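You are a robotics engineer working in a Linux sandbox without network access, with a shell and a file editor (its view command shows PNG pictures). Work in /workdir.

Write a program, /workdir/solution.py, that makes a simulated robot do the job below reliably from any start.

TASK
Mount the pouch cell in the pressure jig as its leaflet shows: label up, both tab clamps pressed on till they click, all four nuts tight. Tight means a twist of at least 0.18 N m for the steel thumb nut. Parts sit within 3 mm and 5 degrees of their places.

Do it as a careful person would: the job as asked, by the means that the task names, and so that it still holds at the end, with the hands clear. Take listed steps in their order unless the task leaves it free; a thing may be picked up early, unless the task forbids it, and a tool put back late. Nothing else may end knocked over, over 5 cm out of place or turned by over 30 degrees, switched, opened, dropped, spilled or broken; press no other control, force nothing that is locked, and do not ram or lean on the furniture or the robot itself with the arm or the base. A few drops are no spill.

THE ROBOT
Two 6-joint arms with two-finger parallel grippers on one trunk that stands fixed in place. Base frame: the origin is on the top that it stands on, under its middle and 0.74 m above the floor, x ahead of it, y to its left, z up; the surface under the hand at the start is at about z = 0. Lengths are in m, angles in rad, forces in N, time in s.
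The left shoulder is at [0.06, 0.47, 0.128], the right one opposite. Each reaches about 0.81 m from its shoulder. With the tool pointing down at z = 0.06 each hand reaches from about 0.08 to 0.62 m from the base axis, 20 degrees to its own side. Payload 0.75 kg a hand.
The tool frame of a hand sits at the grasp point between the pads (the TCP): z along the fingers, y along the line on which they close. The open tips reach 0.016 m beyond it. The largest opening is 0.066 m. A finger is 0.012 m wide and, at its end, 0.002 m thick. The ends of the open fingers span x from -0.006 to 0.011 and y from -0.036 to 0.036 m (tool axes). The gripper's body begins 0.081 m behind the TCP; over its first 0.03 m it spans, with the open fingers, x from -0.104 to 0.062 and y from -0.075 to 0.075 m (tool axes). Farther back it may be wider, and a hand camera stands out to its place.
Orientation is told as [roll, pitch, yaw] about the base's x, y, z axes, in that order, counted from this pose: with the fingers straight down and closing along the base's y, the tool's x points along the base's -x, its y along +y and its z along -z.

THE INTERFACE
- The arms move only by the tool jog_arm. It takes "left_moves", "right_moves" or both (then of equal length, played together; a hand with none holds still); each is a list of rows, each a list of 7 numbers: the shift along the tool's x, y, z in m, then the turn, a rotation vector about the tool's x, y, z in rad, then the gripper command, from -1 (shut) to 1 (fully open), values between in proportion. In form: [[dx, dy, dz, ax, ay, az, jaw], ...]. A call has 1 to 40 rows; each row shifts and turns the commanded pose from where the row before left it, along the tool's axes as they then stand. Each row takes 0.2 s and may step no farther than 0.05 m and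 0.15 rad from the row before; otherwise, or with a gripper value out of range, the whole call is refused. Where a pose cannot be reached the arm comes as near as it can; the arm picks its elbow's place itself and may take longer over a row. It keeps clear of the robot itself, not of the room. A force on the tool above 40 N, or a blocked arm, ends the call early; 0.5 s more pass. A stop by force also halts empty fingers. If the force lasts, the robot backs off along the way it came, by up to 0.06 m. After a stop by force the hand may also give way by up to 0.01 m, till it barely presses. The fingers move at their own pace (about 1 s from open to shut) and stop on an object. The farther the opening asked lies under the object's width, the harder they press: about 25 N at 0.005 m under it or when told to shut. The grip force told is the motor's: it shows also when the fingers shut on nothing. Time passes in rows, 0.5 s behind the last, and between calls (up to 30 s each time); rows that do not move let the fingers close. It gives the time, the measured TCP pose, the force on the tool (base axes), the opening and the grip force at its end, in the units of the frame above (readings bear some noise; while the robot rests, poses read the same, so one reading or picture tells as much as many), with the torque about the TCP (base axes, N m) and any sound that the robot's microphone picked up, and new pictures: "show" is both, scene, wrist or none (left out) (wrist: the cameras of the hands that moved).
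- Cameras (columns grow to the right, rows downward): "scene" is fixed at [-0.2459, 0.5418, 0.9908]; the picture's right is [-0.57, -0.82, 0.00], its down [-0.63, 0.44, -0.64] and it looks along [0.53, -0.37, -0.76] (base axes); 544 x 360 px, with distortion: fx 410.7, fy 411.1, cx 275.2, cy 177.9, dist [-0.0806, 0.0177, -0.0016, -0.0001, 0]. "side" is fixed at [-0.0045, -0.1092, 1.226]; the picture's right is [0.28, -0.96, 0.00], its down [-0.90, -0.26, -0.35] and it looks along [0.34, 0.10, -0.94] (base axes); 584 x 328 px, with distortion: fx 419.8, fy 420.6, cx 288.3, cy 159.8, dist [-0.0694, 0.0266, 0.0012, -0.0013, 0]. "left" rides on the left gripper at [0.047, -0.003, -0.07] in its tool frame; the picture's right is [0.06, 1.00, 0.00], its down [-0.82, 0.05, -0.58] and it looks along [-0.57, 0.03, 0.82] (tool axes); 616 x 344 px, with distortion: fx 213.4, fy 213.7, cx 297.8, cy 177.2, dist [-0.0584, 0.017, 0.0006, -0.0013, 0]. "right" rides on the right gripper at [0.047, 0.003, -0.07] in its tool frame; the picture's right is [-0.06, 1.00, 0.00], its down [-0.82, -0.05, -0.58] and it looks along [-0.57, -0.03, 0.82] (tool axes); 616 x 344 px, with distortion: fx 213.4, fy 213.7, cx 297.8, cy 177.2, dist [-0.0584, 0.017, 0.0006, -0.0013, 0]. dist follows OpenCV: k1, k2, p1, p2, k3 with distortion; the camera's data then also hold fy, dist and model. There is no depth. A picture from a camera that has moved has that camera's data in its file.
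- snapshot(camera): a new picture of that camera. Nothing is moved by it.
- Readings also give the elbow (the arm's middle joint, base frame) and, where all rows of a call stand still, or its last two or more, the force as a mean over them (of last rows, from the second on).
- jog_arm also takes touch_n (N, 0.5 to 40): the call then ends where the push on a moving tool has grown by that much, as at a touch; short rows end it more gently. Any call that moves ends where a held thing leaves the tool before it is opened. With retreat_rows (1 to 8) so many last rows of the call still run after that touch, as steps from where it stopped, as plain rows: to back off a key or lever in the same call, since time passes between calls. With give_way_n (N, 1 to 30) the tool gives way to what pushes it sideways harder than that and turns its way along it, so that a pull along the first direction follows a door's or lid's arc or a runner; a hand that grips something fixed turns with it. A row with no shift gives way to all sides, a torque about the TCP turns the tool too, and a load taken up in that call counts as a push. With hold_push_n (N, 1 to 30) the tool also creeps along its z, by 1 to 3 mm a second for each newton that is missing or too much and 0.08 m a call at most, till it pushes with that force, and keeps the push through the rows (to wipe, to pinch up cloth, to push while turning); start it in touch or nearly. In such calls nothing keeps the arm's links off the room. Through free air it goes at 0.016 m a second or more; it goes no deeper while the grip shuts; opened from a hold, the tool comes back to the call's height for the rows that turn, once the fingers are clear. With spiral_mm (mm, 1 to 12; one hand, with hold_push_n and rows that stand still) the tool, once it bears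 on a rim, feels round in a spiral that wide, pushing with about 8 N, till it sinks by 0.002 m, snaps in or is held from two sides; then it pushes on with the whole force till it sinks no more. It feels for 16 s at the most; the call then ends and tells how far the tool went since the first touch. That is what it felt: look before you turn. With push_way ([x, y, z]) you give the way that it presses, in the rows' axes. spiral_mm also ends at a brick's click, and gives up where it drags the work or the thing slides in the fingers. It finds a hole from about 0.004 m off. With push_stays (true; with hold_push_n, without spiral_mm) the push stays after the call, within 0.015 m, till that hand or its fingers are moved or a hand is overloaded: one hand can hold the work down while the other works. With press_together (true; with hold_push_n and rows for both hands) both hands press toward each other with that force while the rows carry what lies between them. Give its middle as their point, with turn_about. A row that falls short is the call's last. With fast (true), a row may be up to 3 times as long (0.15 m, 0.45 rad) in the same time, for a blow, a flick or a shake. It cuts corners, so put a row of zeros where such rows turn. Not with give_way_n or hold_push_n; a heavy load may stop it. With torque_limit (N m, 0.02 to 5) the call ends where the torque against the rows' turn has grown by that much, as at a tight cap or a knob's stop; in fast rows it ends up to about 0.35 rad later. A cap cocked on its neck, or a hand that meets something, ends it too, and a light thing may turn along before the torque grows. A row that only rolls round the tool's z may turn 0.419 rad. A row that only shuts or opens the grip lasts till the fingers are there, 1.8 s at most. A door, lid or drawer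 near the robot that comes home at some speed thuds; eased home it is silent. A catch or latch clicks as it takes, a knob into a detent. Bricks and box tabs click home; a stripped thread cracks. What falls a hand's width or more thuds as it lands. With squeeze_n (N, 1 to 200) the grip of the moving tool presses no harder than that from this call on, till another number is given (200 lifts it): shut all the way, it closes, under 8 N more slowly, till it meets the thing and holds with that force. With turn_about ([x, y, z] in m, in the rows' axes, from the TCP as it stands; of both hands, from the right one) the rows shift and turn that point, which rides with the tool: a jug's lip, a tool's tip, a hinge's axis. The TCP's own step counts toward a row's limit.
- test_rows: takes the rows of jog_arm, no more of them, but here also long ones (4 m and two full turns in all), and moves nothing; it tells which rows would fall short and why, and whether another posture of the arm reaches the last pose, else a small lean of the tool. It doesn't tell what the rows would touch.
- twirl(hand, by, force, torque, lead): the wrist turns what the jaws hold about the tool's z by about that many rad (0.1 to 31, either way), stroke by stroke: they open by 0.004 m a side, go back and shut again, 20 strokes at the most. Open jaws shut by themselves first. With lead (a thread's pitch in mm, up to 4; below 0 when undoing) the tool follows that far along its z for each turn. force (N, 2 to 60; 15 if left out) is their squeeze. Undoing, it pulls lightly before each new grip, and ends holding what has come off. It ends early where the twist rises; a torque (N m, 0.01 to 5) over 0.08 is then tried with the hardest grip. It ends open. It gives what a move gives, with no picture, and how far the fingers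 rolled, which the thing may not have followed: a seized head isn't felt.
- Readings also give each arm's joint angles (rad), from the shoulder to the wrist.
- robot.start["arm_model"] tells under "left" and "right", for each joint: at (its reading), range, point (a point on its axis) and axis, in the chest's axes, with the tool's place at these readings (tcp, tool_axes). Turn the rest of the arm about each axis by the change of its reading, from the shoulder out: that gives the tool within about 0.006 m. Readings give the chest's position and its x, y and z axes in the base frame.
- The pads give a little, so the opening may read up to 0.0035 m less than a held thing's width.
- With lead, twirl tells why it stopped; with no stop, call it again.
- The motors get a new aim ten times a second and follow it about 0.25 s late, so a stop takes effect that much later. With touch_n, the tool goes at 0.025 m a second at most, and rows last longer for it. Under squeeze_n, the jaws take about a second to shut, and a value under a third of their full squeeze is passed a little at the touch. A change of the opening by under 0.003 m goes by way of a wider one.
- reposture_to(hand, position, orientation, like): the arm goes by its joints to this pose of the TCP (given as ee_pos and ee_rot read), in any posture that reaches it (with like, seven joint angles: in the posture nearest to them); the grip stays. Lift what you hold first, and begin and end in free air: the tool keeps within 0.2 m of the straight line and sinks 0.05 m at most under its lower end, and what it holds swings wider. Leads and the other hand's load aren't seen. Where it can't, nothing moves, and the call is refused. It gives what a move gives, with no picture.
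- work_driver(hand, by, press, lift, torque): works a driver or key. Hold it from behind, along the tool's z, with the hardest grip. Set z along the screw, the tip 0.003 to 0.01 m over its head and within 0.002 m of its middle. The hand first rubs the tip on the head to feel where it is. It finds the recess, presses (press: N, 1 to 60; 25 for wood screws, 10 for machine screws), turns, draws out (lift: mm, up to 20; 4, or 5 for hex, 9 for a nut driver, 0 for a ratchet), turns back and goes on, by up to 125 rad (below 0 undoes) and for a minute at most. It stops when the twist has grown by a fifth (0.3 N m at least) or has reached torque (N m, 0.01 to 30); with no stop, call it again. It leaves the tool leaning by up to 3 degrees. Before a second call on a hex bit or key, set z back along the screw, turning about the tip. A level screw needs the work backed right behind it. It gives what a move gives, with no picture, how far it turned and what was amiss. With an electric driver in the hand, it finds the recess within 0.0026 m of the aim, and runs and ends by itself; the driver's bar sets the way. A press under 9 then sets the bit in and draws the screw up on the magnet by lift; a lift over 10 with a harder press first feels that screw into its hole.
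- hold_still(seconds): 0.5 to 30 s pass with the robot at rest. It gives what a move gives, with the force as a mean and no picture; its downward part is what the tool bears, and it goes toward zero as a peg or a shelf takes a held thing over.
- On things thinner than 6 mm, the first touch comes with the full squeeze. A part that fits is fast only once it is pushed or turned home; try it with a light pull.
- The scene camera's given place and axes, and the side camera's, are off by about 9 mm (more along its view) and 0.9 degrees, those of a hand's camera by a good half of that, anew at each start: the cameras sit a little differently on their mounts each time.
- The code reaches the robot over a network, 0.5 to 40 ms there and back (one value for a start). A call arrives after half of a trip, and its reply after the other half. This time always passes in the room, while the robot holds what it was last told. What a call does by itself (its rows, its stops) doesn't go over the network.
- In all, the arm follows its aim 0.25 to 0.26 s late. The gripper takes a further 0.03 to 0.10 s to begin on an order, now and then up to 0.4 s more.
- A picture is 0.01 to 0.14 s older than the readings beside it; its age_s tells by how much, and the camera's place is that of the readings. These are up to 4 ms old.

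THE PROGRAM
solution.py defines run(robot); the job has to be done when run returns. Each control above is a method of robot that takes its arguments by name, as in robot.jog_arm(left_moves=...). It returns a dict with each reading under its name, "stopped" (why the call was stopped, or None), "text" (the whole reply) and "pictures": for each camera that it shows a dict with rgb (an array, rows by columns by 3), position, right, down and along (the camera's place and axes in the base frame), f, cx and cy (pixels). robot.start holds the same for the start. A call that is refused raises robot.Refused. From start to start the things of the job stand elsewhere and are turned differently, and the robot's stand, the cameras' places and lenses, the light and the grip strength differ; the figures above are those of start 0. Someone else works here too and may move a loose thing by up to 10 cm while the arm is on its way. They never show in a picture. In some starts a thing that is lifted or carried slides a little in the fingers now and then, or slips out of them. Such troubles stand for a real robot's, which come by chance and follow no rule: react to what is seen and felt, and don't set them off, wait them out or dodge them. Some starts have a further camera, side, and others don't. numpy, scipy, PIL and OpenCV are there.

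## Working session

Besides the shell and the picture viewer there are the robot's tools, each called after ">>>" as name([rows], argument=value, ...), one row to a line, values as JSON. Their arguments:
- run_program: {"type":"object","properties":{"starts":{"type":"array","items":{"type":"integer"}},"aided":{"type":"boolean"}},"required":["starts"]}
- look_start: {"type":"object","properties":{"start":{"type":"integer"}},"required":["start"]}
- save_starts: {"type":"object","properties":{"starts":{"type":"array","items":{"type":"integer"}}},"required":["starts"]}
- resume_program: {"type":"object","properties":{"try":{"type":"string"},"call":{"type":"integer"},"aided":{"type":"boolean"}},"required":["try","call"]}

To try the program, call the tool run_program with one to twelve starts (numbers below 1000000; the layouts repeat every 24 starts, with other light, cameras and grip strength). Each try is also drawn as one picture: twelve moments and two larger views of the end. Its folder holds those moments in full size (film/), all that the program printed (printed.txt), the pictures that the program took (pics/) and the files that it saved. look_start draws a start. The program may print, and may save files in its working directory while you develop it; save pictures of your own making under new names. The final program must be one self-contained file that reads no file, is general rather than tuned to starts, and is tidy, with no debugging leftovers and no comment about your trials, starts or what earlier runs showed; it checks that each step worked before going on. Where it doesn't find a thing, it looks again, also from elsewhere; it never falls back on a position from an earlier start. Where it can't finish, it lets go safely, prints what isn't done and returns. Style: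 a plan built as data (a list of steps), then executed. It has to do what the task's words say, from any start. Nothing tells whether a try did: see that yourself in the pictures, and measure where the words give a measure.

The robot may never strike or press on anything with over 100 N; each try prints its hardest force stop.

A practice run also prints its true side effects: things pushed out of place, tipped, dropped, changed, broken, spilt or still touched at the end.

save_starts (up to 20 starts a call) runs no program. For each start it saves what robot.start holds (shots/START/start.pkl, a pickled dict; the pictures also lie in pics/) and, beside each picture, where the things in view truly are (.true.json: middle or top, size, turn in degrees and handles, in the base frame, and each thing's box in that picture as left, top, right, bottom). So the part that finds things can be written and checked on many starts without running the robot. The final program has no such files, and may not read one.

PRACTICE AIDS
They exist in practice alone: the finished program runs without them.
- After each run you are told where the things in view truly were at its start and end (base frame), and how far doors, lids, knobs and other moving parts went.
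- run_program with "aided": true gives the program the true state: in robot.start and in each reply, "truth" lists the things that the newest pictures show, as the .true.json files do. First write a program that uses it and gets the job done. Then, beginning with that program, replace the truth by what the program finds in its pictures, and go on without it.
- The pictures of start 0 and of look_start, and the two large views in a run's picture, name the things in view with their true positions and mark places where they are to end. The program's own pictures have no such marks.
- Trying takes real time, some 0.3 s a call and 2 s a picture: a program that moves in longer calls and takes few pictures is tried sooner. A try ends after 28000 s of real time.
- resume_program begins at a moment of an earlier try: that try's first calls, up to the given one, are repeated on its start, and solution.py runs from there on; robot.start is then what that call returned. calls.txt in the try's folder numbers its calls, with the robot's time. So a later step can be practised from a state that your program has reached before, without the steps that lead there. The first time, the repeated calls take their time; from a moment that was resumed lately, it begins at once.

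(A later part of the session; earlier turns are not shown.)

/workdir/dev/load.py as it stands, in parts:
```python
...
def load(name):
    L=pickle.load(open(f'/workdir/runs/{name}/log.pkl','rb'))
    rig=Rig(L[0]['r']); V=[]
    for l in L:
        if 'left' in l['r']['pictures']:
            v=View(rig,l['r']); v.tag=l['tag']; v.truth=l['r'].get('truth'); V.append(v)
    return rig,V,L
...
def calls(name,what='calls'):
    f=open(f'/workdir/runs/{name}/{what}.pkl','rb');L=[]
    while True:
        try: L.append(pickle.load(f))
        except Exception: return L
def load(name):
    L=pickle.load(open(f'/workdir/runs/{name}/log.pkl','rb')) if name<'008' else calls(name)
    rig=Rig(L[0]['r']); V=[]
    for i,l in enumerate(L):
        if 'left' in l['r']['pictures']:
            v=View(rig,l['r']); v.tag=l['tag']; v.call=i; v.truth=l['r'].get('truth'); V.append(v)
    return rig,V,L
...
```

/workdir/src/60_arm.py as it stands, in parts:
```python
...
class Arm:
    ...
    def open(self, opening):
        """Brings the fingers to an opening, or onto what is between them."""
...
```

```bash
cd /workdir; ./st 041 | cut -c1-220; tail -30 runs/041_start140/log.txt | cut -c1-250; cat src/60_arm.py
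```

```text
## 041_start132 == ALL DONE [998] 1612.3 07:44
 lay in the lower pad the silicone pad is no longer where it was [51] [lay_in, take, confirm]
## 041_start133 == ALL DONE [961] 1630.5 07:49
## 041_start134 == ALL DONE [1030] 1680.5 07:47
 lay in the cell, label up the pouch cell is no longer where it was [78] [lay_in, take, confirm]
 put on spring 1 the spring has slid too far in the fingers [389] [thread_on, bring, insist_on_hold]
## 041_start135 == screw on nut 4 [1079] 1879.1 08:09
 put on the pressure plate the pressure plate does not go all the way down [275] [thread_on]
 put on the top plate the top plate does not go all the way down [479] [thread_on]
 screw on nut 1 the held thing left the tool [547] [screw_on, take, glide]
 screw on nut 2 the fingers do not hold the thumb nut as they should [650] [screw_on, bring, sight, check_hold]
 screw on nut 2 there is no way to grip the thumb nut [674] [screw_on, bring, fetch]
 screw on nut 2 there is no way to grip the thumb nut [690] [screw_on, bring, fetch]
## 041_start136 == ALL DONE [975] 1614.7 07:48
 lay in the upper pad the force on the tool passed its limit at 40 N  [189] [lay_in, take, open, play]
## 041_start137 == ALL DONE [897] 1461.2 07:43
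## 041_start138 == ALL DONE [1049] 1747.1 07:52
## 041_start139 == ALL DONE [927] 1518.5 07:45
 lay in the lower pad the silicone pad is no longer where it was [51] [lay_in, take, confirm]
 press on the red clamp out of reach [125] [clip_on, take, travel, swing]
## 041_start140 == screw on nut 1 [487] 721.0 07:22
 put on spring 2 the spring is no longer where it was [287] [thread_on, take, confirm]
 screw on nut 1 out of reach [497] [screw_on, take, glide]
 get clear out of reach [499] [recover, recover, push]
 get clear out of reach [501] [recover, recover, push]
 get clear out of reach [503] [recover, recover, push]
 draw the hand clear out of reach [504] [clear_off, swing]
## 041_start141 == ALL DONE [1095] 1751.2 07:51
   HEARD [pop] [208]
 put on the pressure plate the held thing left the tool [266] [thread_on, take, glide]
 put on the top plate the top plate does not go all the way down [458] [thread_on]
## 041_start142 == screw on nut 4 [751] 1225.8 07:37
 lay in the lower pad the force on the tool passed its limit at 40 N  [59] [lay_in, take, settle, glide]
 lay in the cell, label up the fingers do not get down round the pouch cell [177] [lay_in, take]
 screw on nut 4 there is no way to grip the thumb nut [757] [screw_on, bring, fetch]
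 screw on nut 4 there is no way to grip the thumb nut [773] [screw_on, bring, fetch]
 screw on nut 4 there is no way to grip the thumb nut [789] [screw_on, bring, fetch]
 screw on nut 4 there is no way to grip the thumb nut [805] [screw_on, bring, fetch]
## 041_start143 == ALL DONE [942] 1551.7 07:48
   HEARD [pop] [164]
== put on the top plate [458] 678.3 07:21
 inspect top plate [464.3 116.6  10.3] moved [-0.1 -0.1  0. ] lean 0 score 0.79 [464]
 plan 0.6 None
  confirm [-0.3  0.1 -0.1] 0.79
  confirm [0.1 0.2 0.1] 0.72
   settle 0.7 [-0.2 -0.5 -1.1] bias [ 0.6 -1.   1.5]
  closed 20.8 32.7N
  hold [0.1 0.3 0.1] [0.1 0.  0.1] 0.75/0.75 n1 open 20.8 [473]
  hold [0.1 0.  0. ] [-0.   0.1 -0.1] 0.70/0.70 n1 open 20.8 [475]
  bare 0.18
  hold [-0.  0.  0.] [-0. -0.  0.] 0.71/0.71 n1 open 20.8 [477]
   settle 1.1 [-0.4 -0.2  0.8] bias [ 0.4 -1.3  0.7]
   enter [0. 0.] [ 0.2  0.1 -0.5] [1.1, -3.7, -0.5]
   down [ 0.4 -0.6  0.2] [-1.0, 2.3, 0.1]
  jig [-0.2 -0.1  0. ] [ 0.  -0.   0.1] 0.64 0.64 0.64
 VERIFY 1 [ 0.7 -0.2 -0.3] [ 0.2  0.  -0.1] 0.72 [487]
== screw on nut 1 [487] 721.0 07:22
 inspect thumb nut [32.3 83.1  8.8] moved [ 0.5  0.1 -0.2] lean 1 score 0.63 [493]
 plan None (1.7, 10)
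  confirm [-0.1  0.2 -0.1] 0.67
   STOP [497] chest axes: [[1.0, 0.0, 0.0], [0.0, 1.0, 0.0], [0.0, 0.0, 1.0]]
TROUBLE screw on nut 1 the arm did not get through: out of reach [497] ['screw_on', 'bring', 'fetch', 'take', 'glide', 'follow', 'play']
   STOP [499] chest axes: [[1.0, 0.0, 0.0], [0.0, 1.0, 0.0], [0.0, 0.0, 1.0]]
TROUBLE get clear the arm did not get through: out of reach [499] ['recover', 'recover', 'push', 'follow', 'play']
   STOP [501] chest axes: [[1.0, 0.0, 0.0], [0.0, 1.0, 0.0], [0.0, 0.0, 1.0]]
TROUBLE get clear the arm did not get through: out of reach [501] ['recover', 'recover', 'push', 'follow', 'play']
   STOP [503] chest axes: [[1.0, 0.0, 0.0], [0.0, 1.0, 0.0], [0.0, 0.0, 1.0]]
TROUBLE get clear the arm did not get through: out of reach [503] ['recover', 'recover', 'push', 'follow', 'play']
   STOP [504] chest axes: [[1.0, 0.0, 0.0], [0.0, 1.0, 0.0], [0.0, 0.0, 1.0]]
TROUBLE draw the hand clear the arm did not get through: out of reach [504] ['clear_off', 'swing', 'follow', 'play']


# ---------------------------------------------------------------- moving the arm

class Arm:
    """Drives the soft, sticking joints to true tool poses."""

    # For each joint, in rad: a fixed share and a share for each metre of reach.
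    STICKING = 0.001 * np.array([[2.2, -2, 7.5, 2.3, 3.5, 2.3], [0, 33, 0, 0, 0, 0]])
    SAG = 0.001 * np.array([[0, -2, 8.5, 0, -1, 0], [0, 45, 0, 0, 0, 0]])
    STIFFNESS = np.array([280, 280, 280, 100, 100, 18])     # N m a rad

    def __init__(self, robot):
        self.robot = robot
        self.rig = Rig(robot.start)
        self.jaws = WIDEST
        self.aim = None             # the joint angles now commanded
        self.goal = None            # where the last move was meant to take the tool
        self.bias = np.zeros(6)     # by how much the tool has lately had to be aimed off, as shift and turn
        self.strength = 0.0         # the hardest that the fingers have squeezed
        self.catches = 0            # how many catches have been heard to take and not to let go again
        self.note(robot.start)

    def note(self, reply):
        self.reply = reply
        self.q = self.rig.kinematics.read(reply)
        self.opening = reply[HAND + "_opening"]
        self.strength = max(self.strength, reply[HAND + "_gripper_force"])
        for sound in re.findall("snap|click|pop", " ".join(re.findall("heard: .*", reply["text"]))):
            self.catches += -1 if sound == "pop" else 1
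        if 'heard' in reply['text']: log('   HEARD',re.findall(r"heard: (.*)", reply["text"]),NCALL) #DBG

    def resync(self):
        """Makes the commanded pose, from which the rows count, a known one."""
        self.aim, self.bias = self.q, np.zeros(6)
        self.note(self.robot.reposture_to(hand=HAND, position=self.reply[HAND + "_ee_pos"],
                                          orientation=self.reply[HAND + "_ee_rot"],
                                          like=self.reply[HAND + "_joint angles"]))

    @property
    def tool(self):
        return self.rig.tool(self.q)

    @property
    def resisted(self):
        """Whether the last turn ended at its torque limit."""
        return "torque grew" in self.reply["text"]

    def joints(self, pose):
        q = self.rig.joints(pose, 0.02)
        if q is None:
            raise Trouble("the arm does not reach the pose it needs")
        return q

    def aim_for(self, q, change=0.0):
        """The command that brings the joints to q when they move by that change, or keeps them there."""
        kinematics = self.rig.kinematics
        slope = kinematics.jacobian(q)
        off = np.linalg.solve(slope.T @ slope + 1e-3 * np.eye(6), slope.T @ self.bias)
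        load = [1, kinematics.distance(carry(kinematics.forward(q), (0, 0, -0.12)))]
        return q + off - load @ self.SAG + load @ self.STICKING * np.clip(change / 0.002, -1, 1)

    def play(self, aims, **options):
        """One row for each set of commanded joint angles."""
        poses = [self.rig.kinematics.forward(q) for q in [self.aim, *aims]]
        jaw = float(np.clip(2 * self.jaws / WIDEST - 1, -1, 1))
        longest = np.array([0.049, 0.149]) * (3 if options.get("fast") else 1)
        rows = []
        for start, goal in zip(poses, poses[1:]):
            count = int((length(untwist(inverse(start) @ goal).reshape(2, 3)) / longest).max()) + 1
            stops = [between(start, goal, i / count) for i in range(count + 1)]
            rows += [[*untwist(inverse(a) @ b).round(9).tolist(), jaw] for a, b in zip(stops, stops[1:])]
        for i in range(0, len(rows), 40):
            self.note(self.robot.jog_arm(**{HAND + "_moves": rows[i:i + 40]}, **options))
            if self.resisted:
                break
            short = np.array(re.findall(r"short by ([\d.]+) m and ([\d.]+) rad", self.reply["text"]), float)
            if self.reply["stopped"] or (short.reshape(-1, 2) > [2 * MM, 0.1]).any():
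                self.aim = self.q
                log('   STOP',NCALL,self.reply['text'].split('\n')[-1][:300]) #DBG
                raise Trouble("the arm did not get through: " + (self.reply["stopped"] or "out of reach"))
        self.aim = self.q if "now the measured" in self.reply["text"] else aims[-1]

    def look(self):
        return View(self.rig, {**self.reply, "pictures": self.robot.snapshot(camera=HAND)["pictures"]})

    def swing(self, *poses, step=0.04, turn=0.36):
        """Moves quickly through poses in free air, by the joints."""
        way = [self.q]
        for pose in poses:
            start, goal = way[-1], self.joints(pose)
            tools = [self.rig.tool(q) for q in np.linspace(start, goal, 9)]
            hops = np.array([untwist(inverse(a) @ b) for a, b in zip(tools, tools[1:])])
            count = int(8 * max(length(hops[:, :3]).max() / step, length(hops[:, 3:]).max() / turn)) + 1
            way += list(np.linspace(start, goal, count + 1)[1:])
        self.follow(way, fast=True)

    def follow(self, way, wait=0, **options):
        """Leads the joints along a way, after some still rows; then the lead is taken back."""
        self.goal = self.rig.tool(way[-1])
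        aims = [self.aim_for(b, 3 * (b - a)) for a, b in zip(way, way[1:])]
        self.play([self.aim] * wait + aims + aims[-1:] + [self.aim_for(way[-1])], **options)

    def line(self, start, goal, step):
        move = untwist(inverse(start) @ goal)
        count = int(max(length(move[:3]) / step, length(move[3:]) / 0.08)) + 1
        way = [self.rig.joints(between(start, goal, i / count), 0.02) for i in range(1, count)]
        return [q for q in way if q is not None] + [self.joints(goal)]

    def push(self, goal, step=4 * MM, **options):
        """Moves along a straight line on which something may be touched."""
        self.follow([self.q, *self.line(self.tool, goal, step)], **options)

    def glide(self, *goals, step=8 * MM):
        """Moves along straight lines through free air."""
        poses = [self.tool, *goals]
        self.follow([self.q] + [q for a, b in zip(poses, goals) for q in self.line(a, b, step)])
        GL.append((len(goals),self.miss(goals[-1]),self.bias.copy(),self.q,self.reply['t'])) #DBG
        self.learn()

    def learn(self):
        """Corrects the aim by what the last move, made in free air, has missed."""
        short, turn = (self.goal - self.tool)[:3, 3], rotvec(self.goal[:3, :3] @ self.tool[:3, :3].T)
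        self.bias += np.r_[short * np.clip(np.abs(short) / (2 * MM), 0.4, [0.85, 0.85, 0.6]), 0.2 * turn]
        self.bias = np.clip(self.bias, -0.01, 0.01)

    def miss(self, goal):
        """How far the point between the fingertips is from where the goal would put it."""
        return (self.tool - goal)[:3] @ (0, 0, PINCH_DEPTH, 1)

    def settle(self, goal, within):
        """Comes down on a pose again and again until the fingertips are true to it."""
        for allowed in within * np.array([1, 1, 1.15, 1.3, 1.6, 2, 2.4]):
            if length(self.miss(goal) * [1, 1, 0.4]) < allowed:
                break
            self.glide(shifted(goal, 5 * MM * UP), shifted(goal, 5 * MM * UP), goal, step=4 * MM)
            if self.miss(goal)[2] > 3 * MM and self.reply[HAND + "_ft_force"][2] > 9:
                raise Trouble("the hand comes down on something")
        log('   settle','%.1f'%(allowed/MM),self.miss(goal)/MM,'bias',self.bias[:3]*1e3) #DBG

    def press(self, force):
        """Bears straight down on what the tool touches, with about that many newtons more."""
        load = -force * self.rig.kinematics.jacobian(self.q)[2] / self.STIFFNESS
        self.play([self.aim + share * load for share in (0.33, 0.67, 1, 1)])

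    def open(self, opening):
        """Brings the fingers to an opening, or onto what is between them."""
        self.jaws = min(opening, WIDEST)
        for _ in range(3):
            self.play([self.aim] * 2)
            squeezing = self.opening > self.jaws and self.reply[HAND + "_gripper_force"] > 12
            if squeezing or abs(self.opening - self.jaws) < MM:
                break
```

```bash
cd /workdir && sed -n 1,60p dev/rec.py; sed -n 492,505p runs/041_start140/calls.txt | cut -c1-400; ls runs/041_start140 | head -50
```

```text
# ---- DEV recorder
import pickle, time, traceback
np.set_printoptions(precision=1, suppress=True, linewidth=200)
LOG = []; TAG = ['']; OUT = open('log.txt', 'w'); PK = open('calls.pkl', 'wb'); NCALL=[0]
def log(*a): print(*a, file=OUT, flush=True)
class Rec:
    def __init__(s, robot):
        s._r = robot; s.start = robot.start; s.Refused = robot.Refused; s.last = robot.start
        if robot.start['t']>1:
            o=pickle.load(open('/workdir/runs/'+RES.split('/')[0]+'/calls.pkl','rb'))['r'];s.start={**robot.start,'pictures':o['pictures'],'arm_model':o['arm_model']}
        pickle.dump(dict(tag='start', name='start', kw={}, r=s.start), PK)
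    def __getattr__(s, name):
        def call(**kw):
            r = getattr(s._r, name)(**kw); NCALL[0]+=1
            if 'left_ee_pos' in r: s.last = r
            if name=='snapshot': LASTT[0]=r.get('truth')
            pickle.dump(dict(tag=TAG[0], name=name, kw=kw, r={**s.last, **r}), PK); PK.flush()
            return r
        return call
GL=[];SH=[];SHF=open('shown.pkl','wb')
def SHOW(views,*bodies):
    for v in views: pickle.dump((NCALL[0],TAG[0],cv2.imencode('.jpg',v.rgb,[1,97])[1],v.q,v.opening,[(b.kind.name,b.pose.copy()) for b in bodies]),SHF);SHF.flush()
def dump(f):
    pickle.dump(dict(GL=GL,SH=SH,errors=f.rig.errors,stand=f.rig.stand,gains=f.rig.gains),open('dbg.pkl','wb'))
def state(f,left=0):
    pickle.dump(dict(left=left,total=len(build_plan()),catches=f.arm.catches,strength=f.arm.strength,errors=f.rig.errors,stand=f.rig.stand,gains=f.rig.gains,aim=f.arm.aim,jaws=f.arm.jaws,bias=f.arm.bias,bodies=[(b.kind.name,b.pose,b.score,b.seat) for b in f.bench.bodies]),open('state%d.pkl'%NCALL[0],'wb'))
def restore(f,path):
    D=pickle.load(open('/workdir/runs/'+path,'rb'));KN={k.name:k for k in KINDS};f.rig.adopt(D['errors']);f.rig.stand=D['stand'];f.rig.gains=D['gains'];f.arm.aim=D['aim'];f.arm.jaws=D['jaws'];f.arm.bias=D['bias'];f.arm.catches=D.get('catches',CATCH);f.arm.strength=D.get('strength',25)
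    f.bench=Bench(Body(MAT,D['bodies'][0][1]),f.rig.kinematics.shoulder);f.bench.bodies+=[Body(KN[a],P,sc,se) for a,P,sc,se in D['bodies'][2:]]
CATCH=2;FIT=[];RES='039_start127/state673.pkl';LASTT=[None]
def TRUTH(f,b):
    T=LASTT[0] or [];T=[t for t in T if 'nut' in t['name'] and length(t['centre']-b.middle)<.03]+[t for t in T if t['name']=='jig base']
    return [(round(t['centre'][0]*1e3),round(t['centre'][1]*1e3),round(t['centre'][2]*1e3),t['yaw']) for t in T]
def BEGIN(f,steps):
    FIT.append(f)
    if f.arm.robot.start['t']>1:
        NCALL[0]=int(RES.split('state')[1][:-4]);restore(f,RES);D=pickle.load(open('/workdir/runs/'+RES,'rb'));steps=steps[min(D.get('total',24)-D['left'],len(steps)-1):]
    DONE(f,steps);return steps
def DONE(f,steps):
    if f.bench: state(f,len(steps))
    if steps: TAG[0]=steps[0].words
    log('==',steps[0].words if steps else 'ALL DONE',NCALL,f.arm.robot.last['t'],time.strftime('%H:%M'))
def AFTER(f): pass
_run=run
def run(robot):
    try: _run(Rec(robot));AFTER(FIT[0])
    except Exception: log('CRASH',traceback.format_exc())
    dump(FIT[0])
492 730.0 s jog_arm
493 730.0 s snapshot
494 751.7 s jog_arm
495 751.7 s snapshot
496 753.3 s jog_arm
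497 754.9 s jog_arm
498 756.0 s jog_arm
499 756.7 s jog_arm
500 757.8 s jog_arm
501 758.6 s jog_arm
502 759.7 s jog_arm
503 760.4 s jog_arm
504 761.1 s jog_arm
calls.pkl
calls.txt
dbg.pkl
film
film.png
log.txt
pics
printed.txt
shown.pkl
solution.py
state142.pkl
state168.pkl
state196.pkl
state221.pkl
state249.pkl
state276.pkl
state349.pkl
state404.pkl
state43.pkl
state458.pkl
state487.pkl
state93.pkl
```

```bash
cd /workdir && sed -n 95,180p src/10_geometry.py; sed -n 1,60p src/30_camera.py
```

```text
def wrap(angle):
    return (angle + np.pi) % (2 * np.pi) - np.pi


def heading(pose):
    return np.arctan2(pose[1, 0], pose[0, 0])


def lean(pose):
    """Angle between a pose's z axis and the vertical, whichever way up."""
    return np.arccos(min(1.0, abs(pose[2, 2])))


def pointing_down(position, yaw, pitch=0.0, roll=0.0):
    """Tool pose whose camera faces `yaw`; a positive pitch swings the tips that way."""
    return frame(position, about(2, yaw) @ about(0, roll) @ about(1, np.pi - pitch))


class Kinematics:
    """The arm as a waist, two links and a spherical wrist."""

    JOINTS = [0, 1, 3, 4, 5, 6]

    def __init__(self, start):
        model = start["arm_model"][HAND]
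        points, axes, at, self.limits = (
            np.array(model[key])[self.JOINTS] for key in ("point", "axis", "at", "range"))
        self.sense = np.sign(axes[0, 2])
        self.shoulder = points[1] + start["chest position"]
        upper = about(2, -self.sense * at[0]) @ (points[2] - points[1])
        self.crank = np.arctan2(upper[0], upper[2]) - at[1]
        self.upper = length(upper)
        self.fore = length(points[4] - points[2])
        self.hand = length(model["tcp"] - points[4])

    def forward(self, q):
        waist = about(2, self.sense * q[0])
        fore = waist @ about(1, q[1] + q[2])
        tool = fore @ about(2, self.sense * q[3]) @ about(1, q[4]) @ about(2, self.sense * q[5])
        upper = waist @ about(1, q[1] + self.crank)
        reach = self.upper * upper[:, 2] + self.fore * fore[:, 2] + self.hand * tool[:, 2]
        return frame(self.shoulder + reach, tool)

    def solve(self, pose, margin=0.12):
        """Joint angles for a tool pose, elbow up, or None if it is out of reach."""
        wrist = pose[:3, 3] - self.hand * pose[:3, 2] - self.shoulder
        cosine = (wrist @ wrist - self.upper ** 2 - self.fore ** 2) / (2 * self.upper * self.fore)
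        if abs(cosine) > np.cos(0.1 + 1.7 * margin):
            return None
        bend = np.arccos(cosine)
        swing = np.arctan2(np.hypot(*wrist[:2]), wrist[2]) - np.arctan2(
            self.fore * np.sin(bend), self.upper + self.fore * cosine)
        waist = np.arctan2(wrist[1], wrist[0])
        rest = (about(2, waist) @ about(1, swing + bend)).T @ pose[:3, :3]
        q = np.array([self.sense * waist, swing - self.crank, bend + self.crank,
                      self.sense * np.arctan2(rest[1, 2], rest[0, 2]),
                      np.arccos(np.clip(rest[2, 2], -1, 1)),
                      self.sense * np.arctan2(rest[2, 1], -rest[2, 0])])
        inside = (q > self.limits[:, 0] + margin) & (q < self.limits[:, 1] - margin)
        return q if inside.all() and q[4] > 0.25 and abs(q[3]) < 1.6 else None

    def jacobian(self, q):
        pose = self.forward(q)
        columns = []
        for step in 1e-5 * np.eye(6):
            moved = self.forward(q + step)
            spin = moved[:3, :3] @ pose[:3, :3].T
            columns.append([*(moved - pose)[:3, 3], spin[2, 1], spin[0, 2], spin[1, 0]])
        return np.array(columns).T / 1e-5

    def read(self, reply):
        """Joint angles from a reply, sharpened by its more finely given tool pose."""
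        q = np.array(reply[HAND + "_joint angles"])[self.JOINTS]
        pose = self.forward(q)
        told = Rotation.from_euler("xyz", reply[HAND + "_ee_rot"]).as_matrix() @ about(1, np.pi)
        weight = np.array([5, 5, 5, 1, 1, 1])
        miss = weight * np.r_[reply[HAND + "_ee_pos"] - pose[:3, 3], rotvec(told @ pose[:3, :3].T)]
        slope = weight[:, None] * self.jacobian(q)
        return q + np.linalg.solve(slope.T @ slope + np.eye(6), slope.T @ miss)

    def bearing(self, position):
        return np.arctan2(position[1] - self.shoulder[1], position[0] - self.shoulder[0])

    def distance(self, position):
        return length((position - self.shoulder)[..., :2])


# ---------------------------------------------------------------- camera

class Rig:
    """Where the tool and its camera truly are for given joint readings."""

    MOUNT = twist(np.array([0.04729, -0.00281, -0.07007, -0.4899, -0.4619, 1.4595]))

    def __init__(self, start):
        self.kinematics = Kinematics(start)
        self.gains = np.ones(3, np.float32)
        self.stand = np.eye(4)
        self.adopt(np.zeros(12))
        shot = start["pictures"][HAND]
        self.lens = np.array([[shot["f"], 0, shot["cx"] - 0.5], [0, shot["fy"], shot["cy"] - 0.5], [0, 0, 1]])
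        self.size = shot["rgb"].shape[1::-1]
        self.maps = cv2.initUndistortRectifyMap(
            self.lens, np.array(shot["dist"]), None, self.lens, self.size, cv2.CV_32FC1)
        grid = np.dstack(np.meshgrid(*map(range, self.size)))
        self.pixel_rays = np.float32(self.rays(grid.reshape(-1, 2))).reshape(*grid.shape[:2], 3)

    def adopt(self, errors):
        self.errors = errors
        self.mount = twist(errors[6:]) @ self.MOUNT
        self.masks = {}

    def tool(self, q):
        return self.stand @ self.kinematics.forward(q + self.errors[:6])

    def joints(self, pose, margin=0.12):
        q = self.kinematics.solve(inverse(self.stand) @ pose, margin)
        return None if q is None else q - self.errors[:6]

    def rays(self, pixels):
        return unit(np.c_[pixels, np.ones(len(pixels))] @ np.linalg.inv(self.lens).T)

    def beside_fingers(self, opening_mm):
        """Mask of the pixels that the fingers leave free."""
        if opening_mm not in self.masks:
            mask = np.zeros(self.size[::-1], np.uint8)
            mask[3:-3, 3:-3] = 255
            rim = 4 if self.errors.any() else 24
            for piece in fingers(opening_mm).pieces:
                image = carry(inverse(self.mount), piece.points) @ self.lens.T
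                image = image[image[:, 2] > 0.004]
                outline = cv2.convexHull((image[:, :2] / image[:, 2:]).round().astype(np.int32))
                cv2.fillConvexPoly(mask, outline, 0)
                cv2.polylines(mask, [outline], True, 0, rim)
            self.masks[opening_mm] = mask
        return self.masks[opening_mm]

    def balance(self, views):
        """Sets the colour gains so that the mat shows in its own colour."""
        colours = np.vstack([view.rgb[view.open_pixels() > 0][::7] for view in views]).astype(float)
        red, green, blue = colours.T
        self.gains = np.float32(MAT_RGB / np.median(colours[(blue > 1.25 * red) & (green > 1.15 * red)], axis=0))

    def hsv(self, rgb):
        hsv = cv2.cvtColor(np.float32(rgb * self.gains), cv2.COLOR_RGB2HSV)
```

```bash
cd /workdir && cat > dev/tx.py <<'E'
import sys,pickle,numpy as np
np.set_printoptions(precision=4,suppress=True,linewidth=200)
run=sys.argv[1];a,b=map(int,sys.argv[2].split('-'));rows=len(sys.argv)>3
f=open(f'runs/{run}/calls.pkl','rb');i=0
while i<=b:
    try:c=pickle.load(f)
    except EOFError:break
    if i>=a and c['name']!='snapshot':
        r=c['r'];print(i,c['name'],r['text'].split('\nt:')[0][:700]);print('    ',r['left_ee_pos'],r['left_ee_rot'],r['left_joint angles'],r['left_ft_force'],r['left_opening'])
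        if rows and 'left_moves' in c['kw']: print(np.array(c['kw']['left_moves']))
    i+=1
E
python dev/tx.py 041_start140 494-504; python dev/tx.py 041_start139 124-127
```

```text
494 jog_arm t: 751.7
left_ee_pos: [0.0331, 0.0777, 0.0642]
left_ee_rot: [0.035, 0.234, 1.92]
left_ft_force: [0.4, 1.3, -0.6]
left_torque: [-0.16, -0.03, -0.05]
left_opening: 0.0428
left_gripper_force: 0.1
left_joint angles: [1.676, 0.119, 0.0, 2.016, -0.099, 0.784, -2.63]
left_elbow: [0.0509, 0.3807, 0.4161]
right_ee_pos: [0.3955, -0.4688, 0.2033]
right_ee_rot: [-0.002, 0.012, 0.002]
right_ft_force: [-0.3, 0.1, -0.3]
right_torque: [-0.01, 0.02, 0.03]
right_opening: 0.0661
right_gripper_force: 0.1
right_joint angles: [0.005, -0.068, 0.0, 1.733, -0.002, 1.489, 0.002]
right_elbow: [0.0986, -0.4726, 0.429]
left joints allow a turn about the tool's z of: [0.349, -1.92]
chest position: [0.0002, -0.0001, 0.127
     [0.0331, 0.0777, 0.0642] [0.035, 0.234, 1.92] [1.676, 0.119, 0.0, 2.016, -0.099, 0.784, -2.63] [0.4, 1.3, -0.6] 0.0428
496 jog_arm t: 753.3
left_ee_pos: [0.0323, 0.0781, 0.0462]
left_ee_rot: [0.035, 0.228, 1.922]
left_ft_force: [-0.5, 2.2, -0.9]
left_torque: [-0.04, -0.06, -0.04]
left_opening: 0.0428
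left_gripper_force: 0.1
left_joint angles: [1.676, 0.154, 0.0, 2.039, -0.103, 0.73, -2.621]
left_elbow: [0.0484, 0.3663, 0.4175]
right_ee_pos: [0.3955, -0.4688, 0.2033]
right_ee_rot: [-0.002, 0.012, 0.002]
right_ft_force: [0.8, 0.0, 0.4]
right_torque: [-0.01, -0.01, 0.0]
right_opening: 0.0661
right_gripper_force: 0.1
right_joint angles: [0.005, -0.068, 0.0, 1.733, -0.002, 1.489, 0.002]
right_elbow: [0.0986, -0.4726, 0.429]
left joints allow a turn about the tool's z of: [0.349, 0.0]
chest position: [0.0002, -0.0001, 0.1279]
     [0.0323, 0.0781, 0.0462] [0.035, 0.228, 1.922] [1.676, 0.154, 0.0, 2.039, -0.103, 0.73, -2.621] [-0.5, 2.2, -0.9] 0.0428
497 jog_arm t: 754.9
left_ee_pos: [0.0322, 0.0771, 0.0251]
left_ee_rot: [0.033, 0.225, 1.922]
left_ft_force: [-0.2, -1.2, 2.3]
left_torque: [0.08, 0.02, 0.03]
left_opening: 0.0428
left_gripper_force: 0.1
left_joint angles: [1.676, 0.202, 0.0, 2.056, -0.112, 0.667, -2.609]
left_elbow: [0.0472, 0.3497, 0.4111]
left hand out of reach, approached as far as the arm can: row 5 (row 5: the arm would meet the robot's body; short by 0.005 m and 0.017 rad)
right_ee_pos: [0.3955, -0.4688, 0.2033]
right_ee_rot: [-0.002, 0.012, 0.002]
right_ft_force: [0.9, 0.3, 0.3]
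right_torque: [0.02, -0.02, 0.01]
right_opening: 0.0661
right_gripper_force: 0.1
right_joint angles: [0.005, -0.068, 0.0, 1.733, -0.002, 1.489, 0.002]
r
     [0.0322, 0.0771, 0.0251] [0.033, 0.225, 1.922] [1.676, 0.202, 0.0, 2.056, -0.112, 0.667, -2.609] [-0.2, -1.2, 2.3] 0.0428
498 jog_arm t: 756.0
left_ee_pos: [0.0318, 0.0773, 0.0249]
left_ee_rot: [0.037, 0.225, 1.923]
left_ft_force: [0.0, 0.5, 1.5]
left_mean force: [0.13, 0.44, 2.07]
left_torque: [-0.16, -0.04, -0.07]
left_opening: 0.0507
left_gripper_force: 0.1
left_joint angles: [1.676, 0.202, 0.0, 2.058, -0.108, 0.667, -2.611]
left_elbow: [0.0472, 0.3497, 0.4111]
right_ee_pos: [0.3955, -0.4688, 0.2033]
right_ee_rot: [-0.002, 0.012, 0.002]
right_ft_force: [-0.5, 0.2, 0.4]
right_mean force: [-0.05, -0.06, -0.01]
right_torque: [-0.01, -0.02, 0.01]
right_opening: 0.0661
right_gripper_force: 0.0
right_joint angles: [0.005, -0.068, 0.0, 1.733, -0.002, 1.489, 0.002]
right_elbow: [0.0986, -0.4726, 0.429]
left joints allow a turn 
     [0.0318, 0.0773, 0.0249] [0.037, 0.225, 1.923] [1.676, 0.202, 0.0, 2.058, -0.108, 0.667, -2.611] [0.0, 0.5, 1.5] 0.0507
499 jog_arm t: 756.7
left_ee_pos: [0.0318, 0.0774, 0.0247]
left_ee_rot: [0.035, 0.225, 1.922]
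left_ft_force: [-0.7, -7.5, 0.0]
left_torque: [0.24, 0.04, 0.03]
left_opening: 0.0507
left_gripper_force: 0.0
left_joint angles: [1.676, 0.202, 0.0, 2.058, -0.108, 0.665, -2.613]
left_elbow: [0.0472, 0.3497, 0.4111]
left hand out of reach, approached as far as the arm can: row 1 (row 1: the arm would meet the robot's body; short by 0.022 m and 0.035 rad)
right_ee_pos: [0.3955, -0.4688, 0.2033]
right_ee_rot: [-0.002, 0.012, 0.002]
right_ft_force: [0.9, -0.2, 0.2]
right_torque: [0.01, 0.03, 0.01]
right_opening: 0.0661
right_gripper_force: 0.0
right_joint angles: [0.005, -0.068, 0.0, 1.733, -0.002, 1.489, 0.002]
r
     [0.0318, 0.0774, 0.0247] [0.035, 0.225, 1.922] [1.676, 0.202, 0.0, 2.058, -0.108, 0.665, -2.613] [-0.7, -7.5, 0.0] 0.0507
500 jog_arm t: 757.8
left_ee_pos: [0.032, 0.0774, 0.0246]
left_ee_rot: [0.035, 0.225, 1.922]
left_ft_force: [-0.6, -4.5, 0.4]
left_mean force: [-0.04, -5.37, 0.69]
left_torque: [0.26, 0.02, 0.08]
left_opening: 0.059
left_gripper_force: 0.1
left_joint angles: [1.676, 0.202, 0.0, 2.058, -0.11, 0.665, -2.611]
left_elbow: [0.0472, 0.3497, 0.4111]
right_ee_pos: [0.3955, -0.4688, 0.2033]
right_ee_rot: [-0.002, 0.012, 0.002]
right_ft_force: [0.4, 0.4, 0.1]
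right_mean force: [-0.35, -0.06, -0.02]
right_torque: [0.01, -0.03, 0.02]
right_opening: 0.0661
right_gripper_force: 0.0
right_joint angles: [0.005, -0.068, 0.0, 1.733, -0.002, 1.489, 0.002]
right_elbow: [0.0986, -0.4726, 0.429]
left joints allow a turn abou
     [0.032, 0.0774, 0.0246] [0.035, 0.225, 1.922] [1.676, 0.202, 0.0, 2.058, -0.11, 0.665, -2.611] [-0.6, -4.5, 0.4] 0.059
501 jog_arm t: 758.6
left_ee_pos: [0.032, 0.0775, 0.0246]
left_ee_rot: [0.035, 0.225, 1.922]
left_ft_force: [1.0, -3.8, 0.7]
left_torque: [0.25, -0.02, 0.06]
left_opening: 0.059
left_gripper_force: 0.1
left_joint angles: [1.676, 0.202, 0.0, 2.058, -0.11, 0.665, -2.611]
left_elbow: [0.0472, 0.3497, 0.4111]
left hand out of reach, approached as far as the arm can: row 1 (row 1: the arm would meet the robot's body; short by 0.025 m and 0.035 rad)
right_ee_pos: [0.3955, -0.4688, 0.2033]
right_ee_rot: [-0.002, 0.012, 0.002]
right_ft_force: [0.1, -0.5, 0.1]
right_torque: [0.01, 0.02, -0.02]
right_opening: 0.0661
right_gripper_force: 0.1
right_joint angles: [0.005, -0.068, 0.0, 1.733, -0.002, 1.489, 0.002]
rig
     [0.032, 0.0775, 0.0246] [0.035, 0.225, 1.922] [1.676, 0.202, 0.0, 2.058, -0.11, 0.665, -2.611] [1.0, -3.8, 0.7] 0.059
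502 jog_arm t: 759.7
left_ee_pos: [0.0321, 0.0775, 0.0246]
left_ee_rot: [0.035, 0.227, 1.922]
left_ft_force: [0.3, -4.3, 1.0]
left_mean force: [-0.24, -4.11, 0.38]
left_torque: [0.23, 0.0, 0.07]
left_opening: 0.0657
left_gripper_force: 0.0
left_joint angles: [1.676, 0.202, 0.0, 2.059, -0.11, 0.665, -2.611]
left_elbow: [0.0472, 0.3497, 0.4111]
right_ee_pos: [0.3955, -0.4688, 0.2033]
right_ee_rot: [-0.002, 0.012, 0.002]
right_ft_force: [0.3, 0.0, 0.4]
right_mean force: [0.13, 0.0, 0.26]
right_torque: [-0.01, 0.01, 0.04]
right_opening: 0.0661
right_gripper_force: 0.0
right_joint angles: [0.005, -0.068, 0.0, 1.733, -0.002, 1.489, 0.002]
right_elbow: [0.0986, -0.4726, 0.429]
left joints allow a turn about th
     [0.0321, 0.0775, 0.0246] [0.035, 0.227, 1.922] [1.676, 0.202, 0.0, 2.059, -0.11, 0.665, -2.611] [0.3, -4.3, 1.0] 0.0657
503 jog_arm t: 760.4
left_ee_pos: [0.032, 0.0777, 0.0244]
left_ee_rot: [0.035, 0.227, 1.922]
left_ft_force: [0.9, -4.0, 0.7]
left_torque: [0.24, 0.05, 0.06]
left_opening: 0.0657
left_gripper_force: 0.0
left_joint angles: [1.676, 0.202, 0.0, 2.059, -0.11, 0.665, -2.611]
left_elbow: [0.0472, 0.3497, 0.4111]
left hand out of reach, approached as far as the arm can: row 1 (row 1: the arm would meet the robot's body; short by 0.025 m and 0.035 rad)
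right_ee_pos: [0.3955, -0.4688, 0.2033]
right_ee_rot: [-0.002, 0.012, 0.002]
right_ft_force: [-0.2, 0.1, -0.6]
right_torque: [0.01, 0.0, 0.02]
right_opening: 0.0661
right_gripper_force: 0.0
right_joint angles: [0.005, -0.068, 0.0, 1.733, -0.002, 1.489, 0.002]
righ
     [0.032, 0.0777, 0.0244] [0.035, 0.227, 1.922] [1.676, 0.202, 0.0, 2.059, -0.11, 0.665, -2.611] [0.9, -4.0, 0.7] 0.0657
504 jog_arm t: 761.1
left_ee_pos: [0.032, 0.0777, 0.0244]
left_ee_rot: [0.035, 0.225, 1.922]
left_ft_force: [-0.3, -4.4, 0.1]
left_torque: [0.19, 0.02, 0.06]
left_opening: 0.0657
left_gripper_force: 0.1
left_joint angles: [1.677, 0.202, 0.0, 2.059, -0.11, 0.663, -2.611]
left_elbow: [0.0472, 0.3497, 0.4111]
left hand out of reach, approached as far as the arm can: row 1 (row 1: the arm would meet the robot's body; short by 0.042 m and 0.035 rad)
right_ee_pos: [0.3955, -0.4688, 0.2033]
right_ee_rot: [-0.002, 0.012, 0.002]
right_ft_force: [-1.0, 0.0, -0.4]
right_torque: [-0.03, 0.01, 0.0]
right_opening: 0.0661
right_gripper_force: 0.0
right_joint angles: [0.005, -0.068, 0.0, 1.733, -0.002, 1.489, 0.002]
ri
     [0.032, 0.0777, 0.0244] [0.035, 0.225, 1.922] [1.677, 0.202, 0.0, 2.059, -0.11, 0.663, -2.611] [-0.3, -4.4, 0.1] 0.0657
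125 jog_arm t: 201.1
left_ee_pos: [0.1628, 0.3754, 0.0943]
left_ee_rot: [-0.012, 0.557, -0.449]
left_ft_force: [0.2, -1.4, 5.6]
left_torque: [0.2, 0.27, -0.04]
left_opening: 0.0379
left_gripper_force: 0.1
left_joint angles: [0.607, -0.211, 0.0, 2.384, 0.096, 1.518, 0.127]
left_elbow: [0.0555, 0.4733, 0.433]
left hand out of reach, approached as far as the arm can: row 10 (row 10: the arm would meet the robot's body; short by 0.026 m and 0.0 rad)
right_ee_pos: [0.3963, -0.4696, 0.2033]
right_ee_rot: [-0.002, 0.01, 0.003]
right_ft_force: [0.4, -0.2, -0.3]
right_torque: [-0.01, -0.02, -0.02]
right_opening: 0.0659
right_gripper_force: 0.0
right_joint angles: [0.002, -0.066, 0.0, 1.73, -0.002, 1.489, -0.002]
     [0.1628, 0.3754, 0.0943] [-0.012, 0.557, -0.449] [0.607, -0.211, 0.0, 2.384, 0.096, 1.518, 0.127] [0.2, -1.4, 5.6] 0.0379
126 jog_arm t: 202.2
left_ee_pos: [0.1628, 0.3755, 0.0939]
left_ee_rot: [-0.012, 0.557, -0.449]
left_ft_force: [0.2, -0.5, 3.0]
left_mean force: [0.58, -0.64, 3.96]
left_torque: [0.05, 0.12, 0.01]
left_opening: 0.0456
left_gripper_force: 0.0
left_joint angles: [0.607, -0.211, 0.0, 2.386, 0.096, 1.518, 0.127]
left_elbow: [0.0555, 0.4733, 0.433]
right_ee_pos: [0.3963, -0.4696, 0.2033]
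right_ee_rot: [-0.002, 0.01, 0.003]
right_ft_force: [0.6, 0.4, 0.6]
right_mean force: [-0.14, 0.23, -0.27]
right_torque: [0.02, 0.01, -0.01]
right_opening: 0.0659
right_gripper_force: 0.0
right_joint angles: [0.002, -0.066, 0.0, 1.73, -0.002, 1.489, -0.002]
right_elbow: [0.1, -0.4701, 0.4314]
left joints allow a turn about t
     [0.1628, 0.3755, 0.0939] [-0.012, 0.557, -0.449] [0.607, -0.211, 0.0, 2.386, 0.096, 1.518, 0.127] [0.2, -0.5, 3.0] 0.0456
127 jog_arm t: 204.6
left_ee_pos: [0.1645, 0.3769, 0.1618]
left_ee_rot: [-0.021, 0.564, -0.459]
left_ft_force: [1.8, -1.0, -2.4]
left_torque: [0.02, 0.09, -0.01]
left_opening: 0.0456
left_gripper_force: 0.0
left_joint angles: [0.595, -0.323, 0.0, 2.236, 0.096, 1.784, 0.134]
left_elbow: [0.0252, 0.4891, 0.4308]
right_ee_pos: [0.3963, -0.4696, 0.2033]
right_ee_rot: [-0.002, 0.01, 0.003]
right_ft_force: [-0.3, 0.6, -0.5]
right_torque: [0.0, -0.04, -0.01]
right_opening: 0.0659
right_gripper_force: 0.1
right_joint angles: [0.002, -0.066, 0.0, 1.73, -0.002, 1.489, -0.002]
right_elbow: [0.1, -0.4701, 0.4314]
left joints allow a turn about the tool's z of: [3.142, -2.793]
chest position: [0.0001, 0.0001, 0.1279
     [0.1645, 0.3769, 0.1618] [-0.021, 0.564, -0.459] [0.595, -0.323, 0.0, 2.236, 0.096, 1.784, 0.134] [1.8, -1.0, -2.4] 0.0456
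```

```bash
cd /workdir && grep -n "screw on nut 4" -A12 runs/041_start142/log.txt | sed -n 1,40p | cut -c1-220; sed -n 1,60p runs/041_start142/log.txt | cut -c1-220; cat dev/off.py
```

```text
413:== screw on nut 4 [751] 1225.8 07:37
414- inspect thumb nut [552.7 -83.2  11.4] moved [0.7 1.  0.5] lean 27 score 0.37 [757]
415- plan None None
416:TROUBLE screw on nut 4 there is no way to grip the thumb nut [757] ['screw_on', 'bring', 'fetch']
417-  jig [ 0.1 -0.4 -0.5] [-0.8  0.  -0.4] 0.37 0.37 0.40
418- inspect thumb nut [552.5 -82.6  12.1] moved [-0.2  0.6  0.7] lean 25 score 0.36 [773]
419- plan None None
420:TROUBLE screw on nut 4 there is no way to grip the thumb nut [773] ['screw_on', 'bring', 'fetch']
421-  jig [-0.2  0.1  0. ] [-0.  -0.   0.1] 0.41 0.41 0.41
422- inspect thumb nut [552.6 -83.2  11.3] moved [ 0.1 -0.6 -0.8] lean 25 score 0.41 [789]
423- plan None None
424:TROUBLE screw on nut 4 there is no way to grip the thumb nut [789] ['screw_on', 'bring', 'fetch']
425-  jig [0.1 0.1 0.1] [-0.  0. -0.] 0.41 0.41 0.41
426- inspect thumb nut [552.5 -83.7  11.2] moved [-0.1 -0.6 -0.1] lean 24 score 0.43 [805]
427- plan None None
428:TROUBLE screw on nut 4 there is no way to grip the thumb nut [805] ['screw_on', 'bring', 'fetch']
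429-  jig [-0.1  0.1  0. ] [ 0. -0.  0.] 0.41 0.41 0.41
430- inspect thumb nut [552.7 -83.3  11.2] moved [0.2 0.4 0.1] lean 26 score 0.41 [821]
431- plan None None
432:TROUBLE screw on nut 4 there is no way to grip the thumb nut [821] ['screw_on', 'bring', 'fetch']
433-  jig [ 0.  -0.1 -0.1] [ 0. -0.  0.] 0.40 0.40 0.40
434- inspect thumb nut [552.6 -82.7  11.5] moved [-0.1  0.7  0.2] lean 26 score 0.33 [837]
435- plan None None
436:TROUBLE screw on nut 4 there is no way to grip the thumb nut [837] ['screw_on', 'bring', 'fetch']
437-  jig [-0.1  0.3  0. ] [ 0.1  0.1 -0. ] 0.40 0.40 0.41
438- inspect thumb nut [552.7 -83.2  11.3] moved [ 0.2 -0.5 -0.2] lean 23 score 0.38 [853]
439- plan None None
440:TROUBLE screw on nut 4 there is no way to grip the thumb nut [853] ['screw_on', 'bring', 'fetch']
441-  jig [ 0.1 -0.1  0.1] [-0. -0. -0.] 0.41 0.41 0.41
== look the table over [0] 0.0 07:01
jig base [(array([217. , 182.9]), 0.46)]
top plate [(array([478.9, 115.2]), 0.76)]
pressure plate [(array([480.5, 275.3]), 0.72)]
pouch cell [(array([198.4, 450.5]), 0.34)]
silicone pad [(array([276.3, 347.8]), 0.48), (array([184.8, 343.9]), 0.53)]
red tab clamp [(array([407.7, 346.1]), 0.29)]
spring [(array([377.9, -98.6]), 0.41), (array([252.3, -51.8]), 0.44), (array([335.8, -53.4]), 0.47), (array([193.4, -76.3]), 0.55)]
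black tab clamp [(array([139.7,  14.2]), 0.55)]
thumb nut [(array([552. , -84.1]), 0.28), (array([495.6, -69.9]), 0.61), (array([427. , -51.3]), 0.68), (array([403.1, 120.2]), 0.74)]
  jig [ 0.2 -0.5 -1.1] [-0.7  0.1 -0.1] 0.51 0.51 0.55
== lay in the lower pad [43] 71.2 07:12
 inspect silicone pad [184.7 343.9   9.5] moved [-0.1  0.   0.8] lean 1 score 0.54 [49]
 plan None (1.5, 10)
  confirm [ 0.2  0.2 -0.2] 0.61
  confirm [-0.2 -0.2 -0.3] 0.57
   STOP [59] stopped in row 6 (left hand): the force on the tool passed its limit at 40 N (the readings are from after the stop); the commanded pose is now the measured one
TROUBLE lay in the lower pad the arm did not get through: stopped in row 6 (left hand): the force on the tool passed its limit at 40 N (the readings are from after the stop); the commanded pose is now the measured one [5
  jig [-0.2 -0.  -0.1] [0. 0. 0.] 0.56 0.56 0.57
 inspect silicone pad [185.  343.9   9.4] moved [ 0.4 -0.1  0.4] lean 1 score 0.59 [75]
 plan None (4.2, 19)
  confirm [-0.1 -0.2 -0.4] 0.72
  confirm [-0.2  0.2 -0.4] 0.68
   settle 1.7 [ 1.2 -0.2  2.6] bias [ -5.4   1.8 -10. ]
  closed 48.9 32.9N
  hold [-0.1  0.2  0.1] [-2.   1.9 -0.5] 0.78/0.78 n1 open 48.9 [90]
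  hold [0.  0.1 0.2] [-1.  -0.3 -0.1] 0.74/0.74 n1 open 48.9 [92]
 inspect silicone pad [331.2 429.   10.7] moved [ 0.7 -0.2 -4.7] lean 0 score 0.51 [102]
 plan 0.1 None
  confirm [-0.  -0.2  0.1] 0.65
  confirm [-0.   0.1  0.1] 0.67
   settle 1.7 [1.1 0.7 3.8] bias [ -5.9   1.2 -10. ]
  closed 48.9 32.4N
  hold [-0.2 -0.2 -0.1] [ 0.2  1.  -0.3] 0.65/0.65 n1 open 48.9 [117]
  hold [ 0.  -0.1 -0.1] [ 0.2 -0.6  0.1] 0.71/0.71 n1 open 48.9 [119]
  bare 0.40
  jig [-0.2  0.1  0. ] [ 0.  0. -0.] 0.56 0.56 0.56
  hold [-0.   0.  -0.1] [-0.1 -0.   0. ] 0.68/0.68 n1 open 48.9 [121]
   settle 1.4 [-0.   0.9  1.9] bias [ -4.7   1.  -10. ]
   laid 15.3 [ 0.2 -1.4  5. ] [ 0.2 -0.2  2.6] [0.2, 1.0, -0.9]
  jig [ 0.1 -0.1 -0. ] [-0.   0.  -0.1] 0.56 0.56 0.56
 VERIFY 1 [-0.4  1.  -0.2] [-2.5  0.4 -0.2] 0.53 [132]
== lay in the cell, label up [132] 210.7 07:14
 inspect pouch cell [197.1 448.7  10.6] moved [-1.3 -1.8  0.1] lean 6 score 0.34 [138]
 plan None (5.0, 9)
  confirm [-0.1 -0.2 -0.1] 0.42
  confirm [-0.1  0.1 -0. ] 0.43
   settle 1.4 [ 0.6 -0.2  2.9] bias [ -5.2   2.  -10. ]
  closed 48.9 32.3N
  hold [ 0.3 -4.1 -7.2] [-20.6  -2.3  -1. ] 0.46/0.32 n20 open 48.9 [151]
  hold [ 0.2 -3.7 -8.2] [-21.1  -0.5   1.5] 0.53/0.27 n20 open 49.3 [153]
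  hold [-0.1  0.1 -0.2] [ 0.1 -0.7 -0.1] 0.46/0.46 n20 open 49.3 [155]
 inspect pouch cell [272.3 463.9  11.2] moved [  5.5  -3.1 -15.5] lean 1 score 0.57 [165]
 plan 0.9 None
  confirm [ 0.4 -0.2  0.2] 0.62
  confirm [ 0.2 -0.3  0.1] 0.54
   settle 1.7 [-0.   0.6  4.1] bias [ -6.    1.1 -10. ]
TROUBLE lay in the cell, label up the fingers do not get down round the pouch cell [177] ['lay_in', 'bring', 'fetch', 'take']
  jig [0.1 0.2 0. ] [-0.  -0.   0.1] 0.52 0.52 0.52
 inspect pouch cell [272.1 464.   11.5] moved [-0.7  0.6 -0. ] lean 1 score 0.53 [193]
from load import *
import load as _l
KN={k.name:k for k in KINDS+[MAT]}
_l.log=print;_l.SHOW=lambda *a:None;_l.NCALL=[0]
NAMES={'jig base':(JIG,(0,-22.5,33.5)),'silicone pad':(PAD,(0,0,4)),'pouch cell':(CELL,(0,-18,5)),'pressure plate':(PRESSURE_PLATE,(0,0,13.5)),'black top plate':(TOP_PLATE,(0,0,15)),'blue spring':(SPRING,(0,0,15)),'steel thumb nut':(NUT,(0,0,7)),'red tab clamp':(RED_CLAMP,(0,0,4.5)),'black tab clamp':(BLACK_CLAMP,(0,0,4.5))}
def scene(n,call):
    """rig, bench (last state before call), calls"""
    c=max(c for f in glob.glob(f'/workdir/runs/{n}/state*.pkl') if (c:=int(f.split('state')[1][:-4]))<=call)
    D=pickle.load(open(f'/workdir/runs/{n}/state{c}.pkl','rb'));L=calls(n);rig=Rig(L[0]['r']);rig.adopt(D['errors']);rig.stand=D['stand'];rig.gains=D['gains']
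    B=Bench(Body(MAT,D['bodies'][0][1]),rig.kinematics.shoulder);B.bodies+=[Body(KN[a],P,sc,se) for a,P,sc,se in D['bodies'][2:]];return rig,B,L
def views(rig,L,a,b):
    V=[]
    for i in range(a,min(b+1,len(L))):
        if L[i]['name']=='snapshot': v=View(rig,L[i]['r']);v.call=i;v.truth=L[i]['r'].get('truth');V.append(v)
    return V
def desc(b): return '%s %s up %s s%.2f'%(b.kind.name,b.middle/MM,np.round(b.pose[2,:3],2).tolist(),b.score)
def tr(v,key): return [(t['centre'],t['yaw'],t['tilt']) for t in v.truth or [] if key in t['name']]
```

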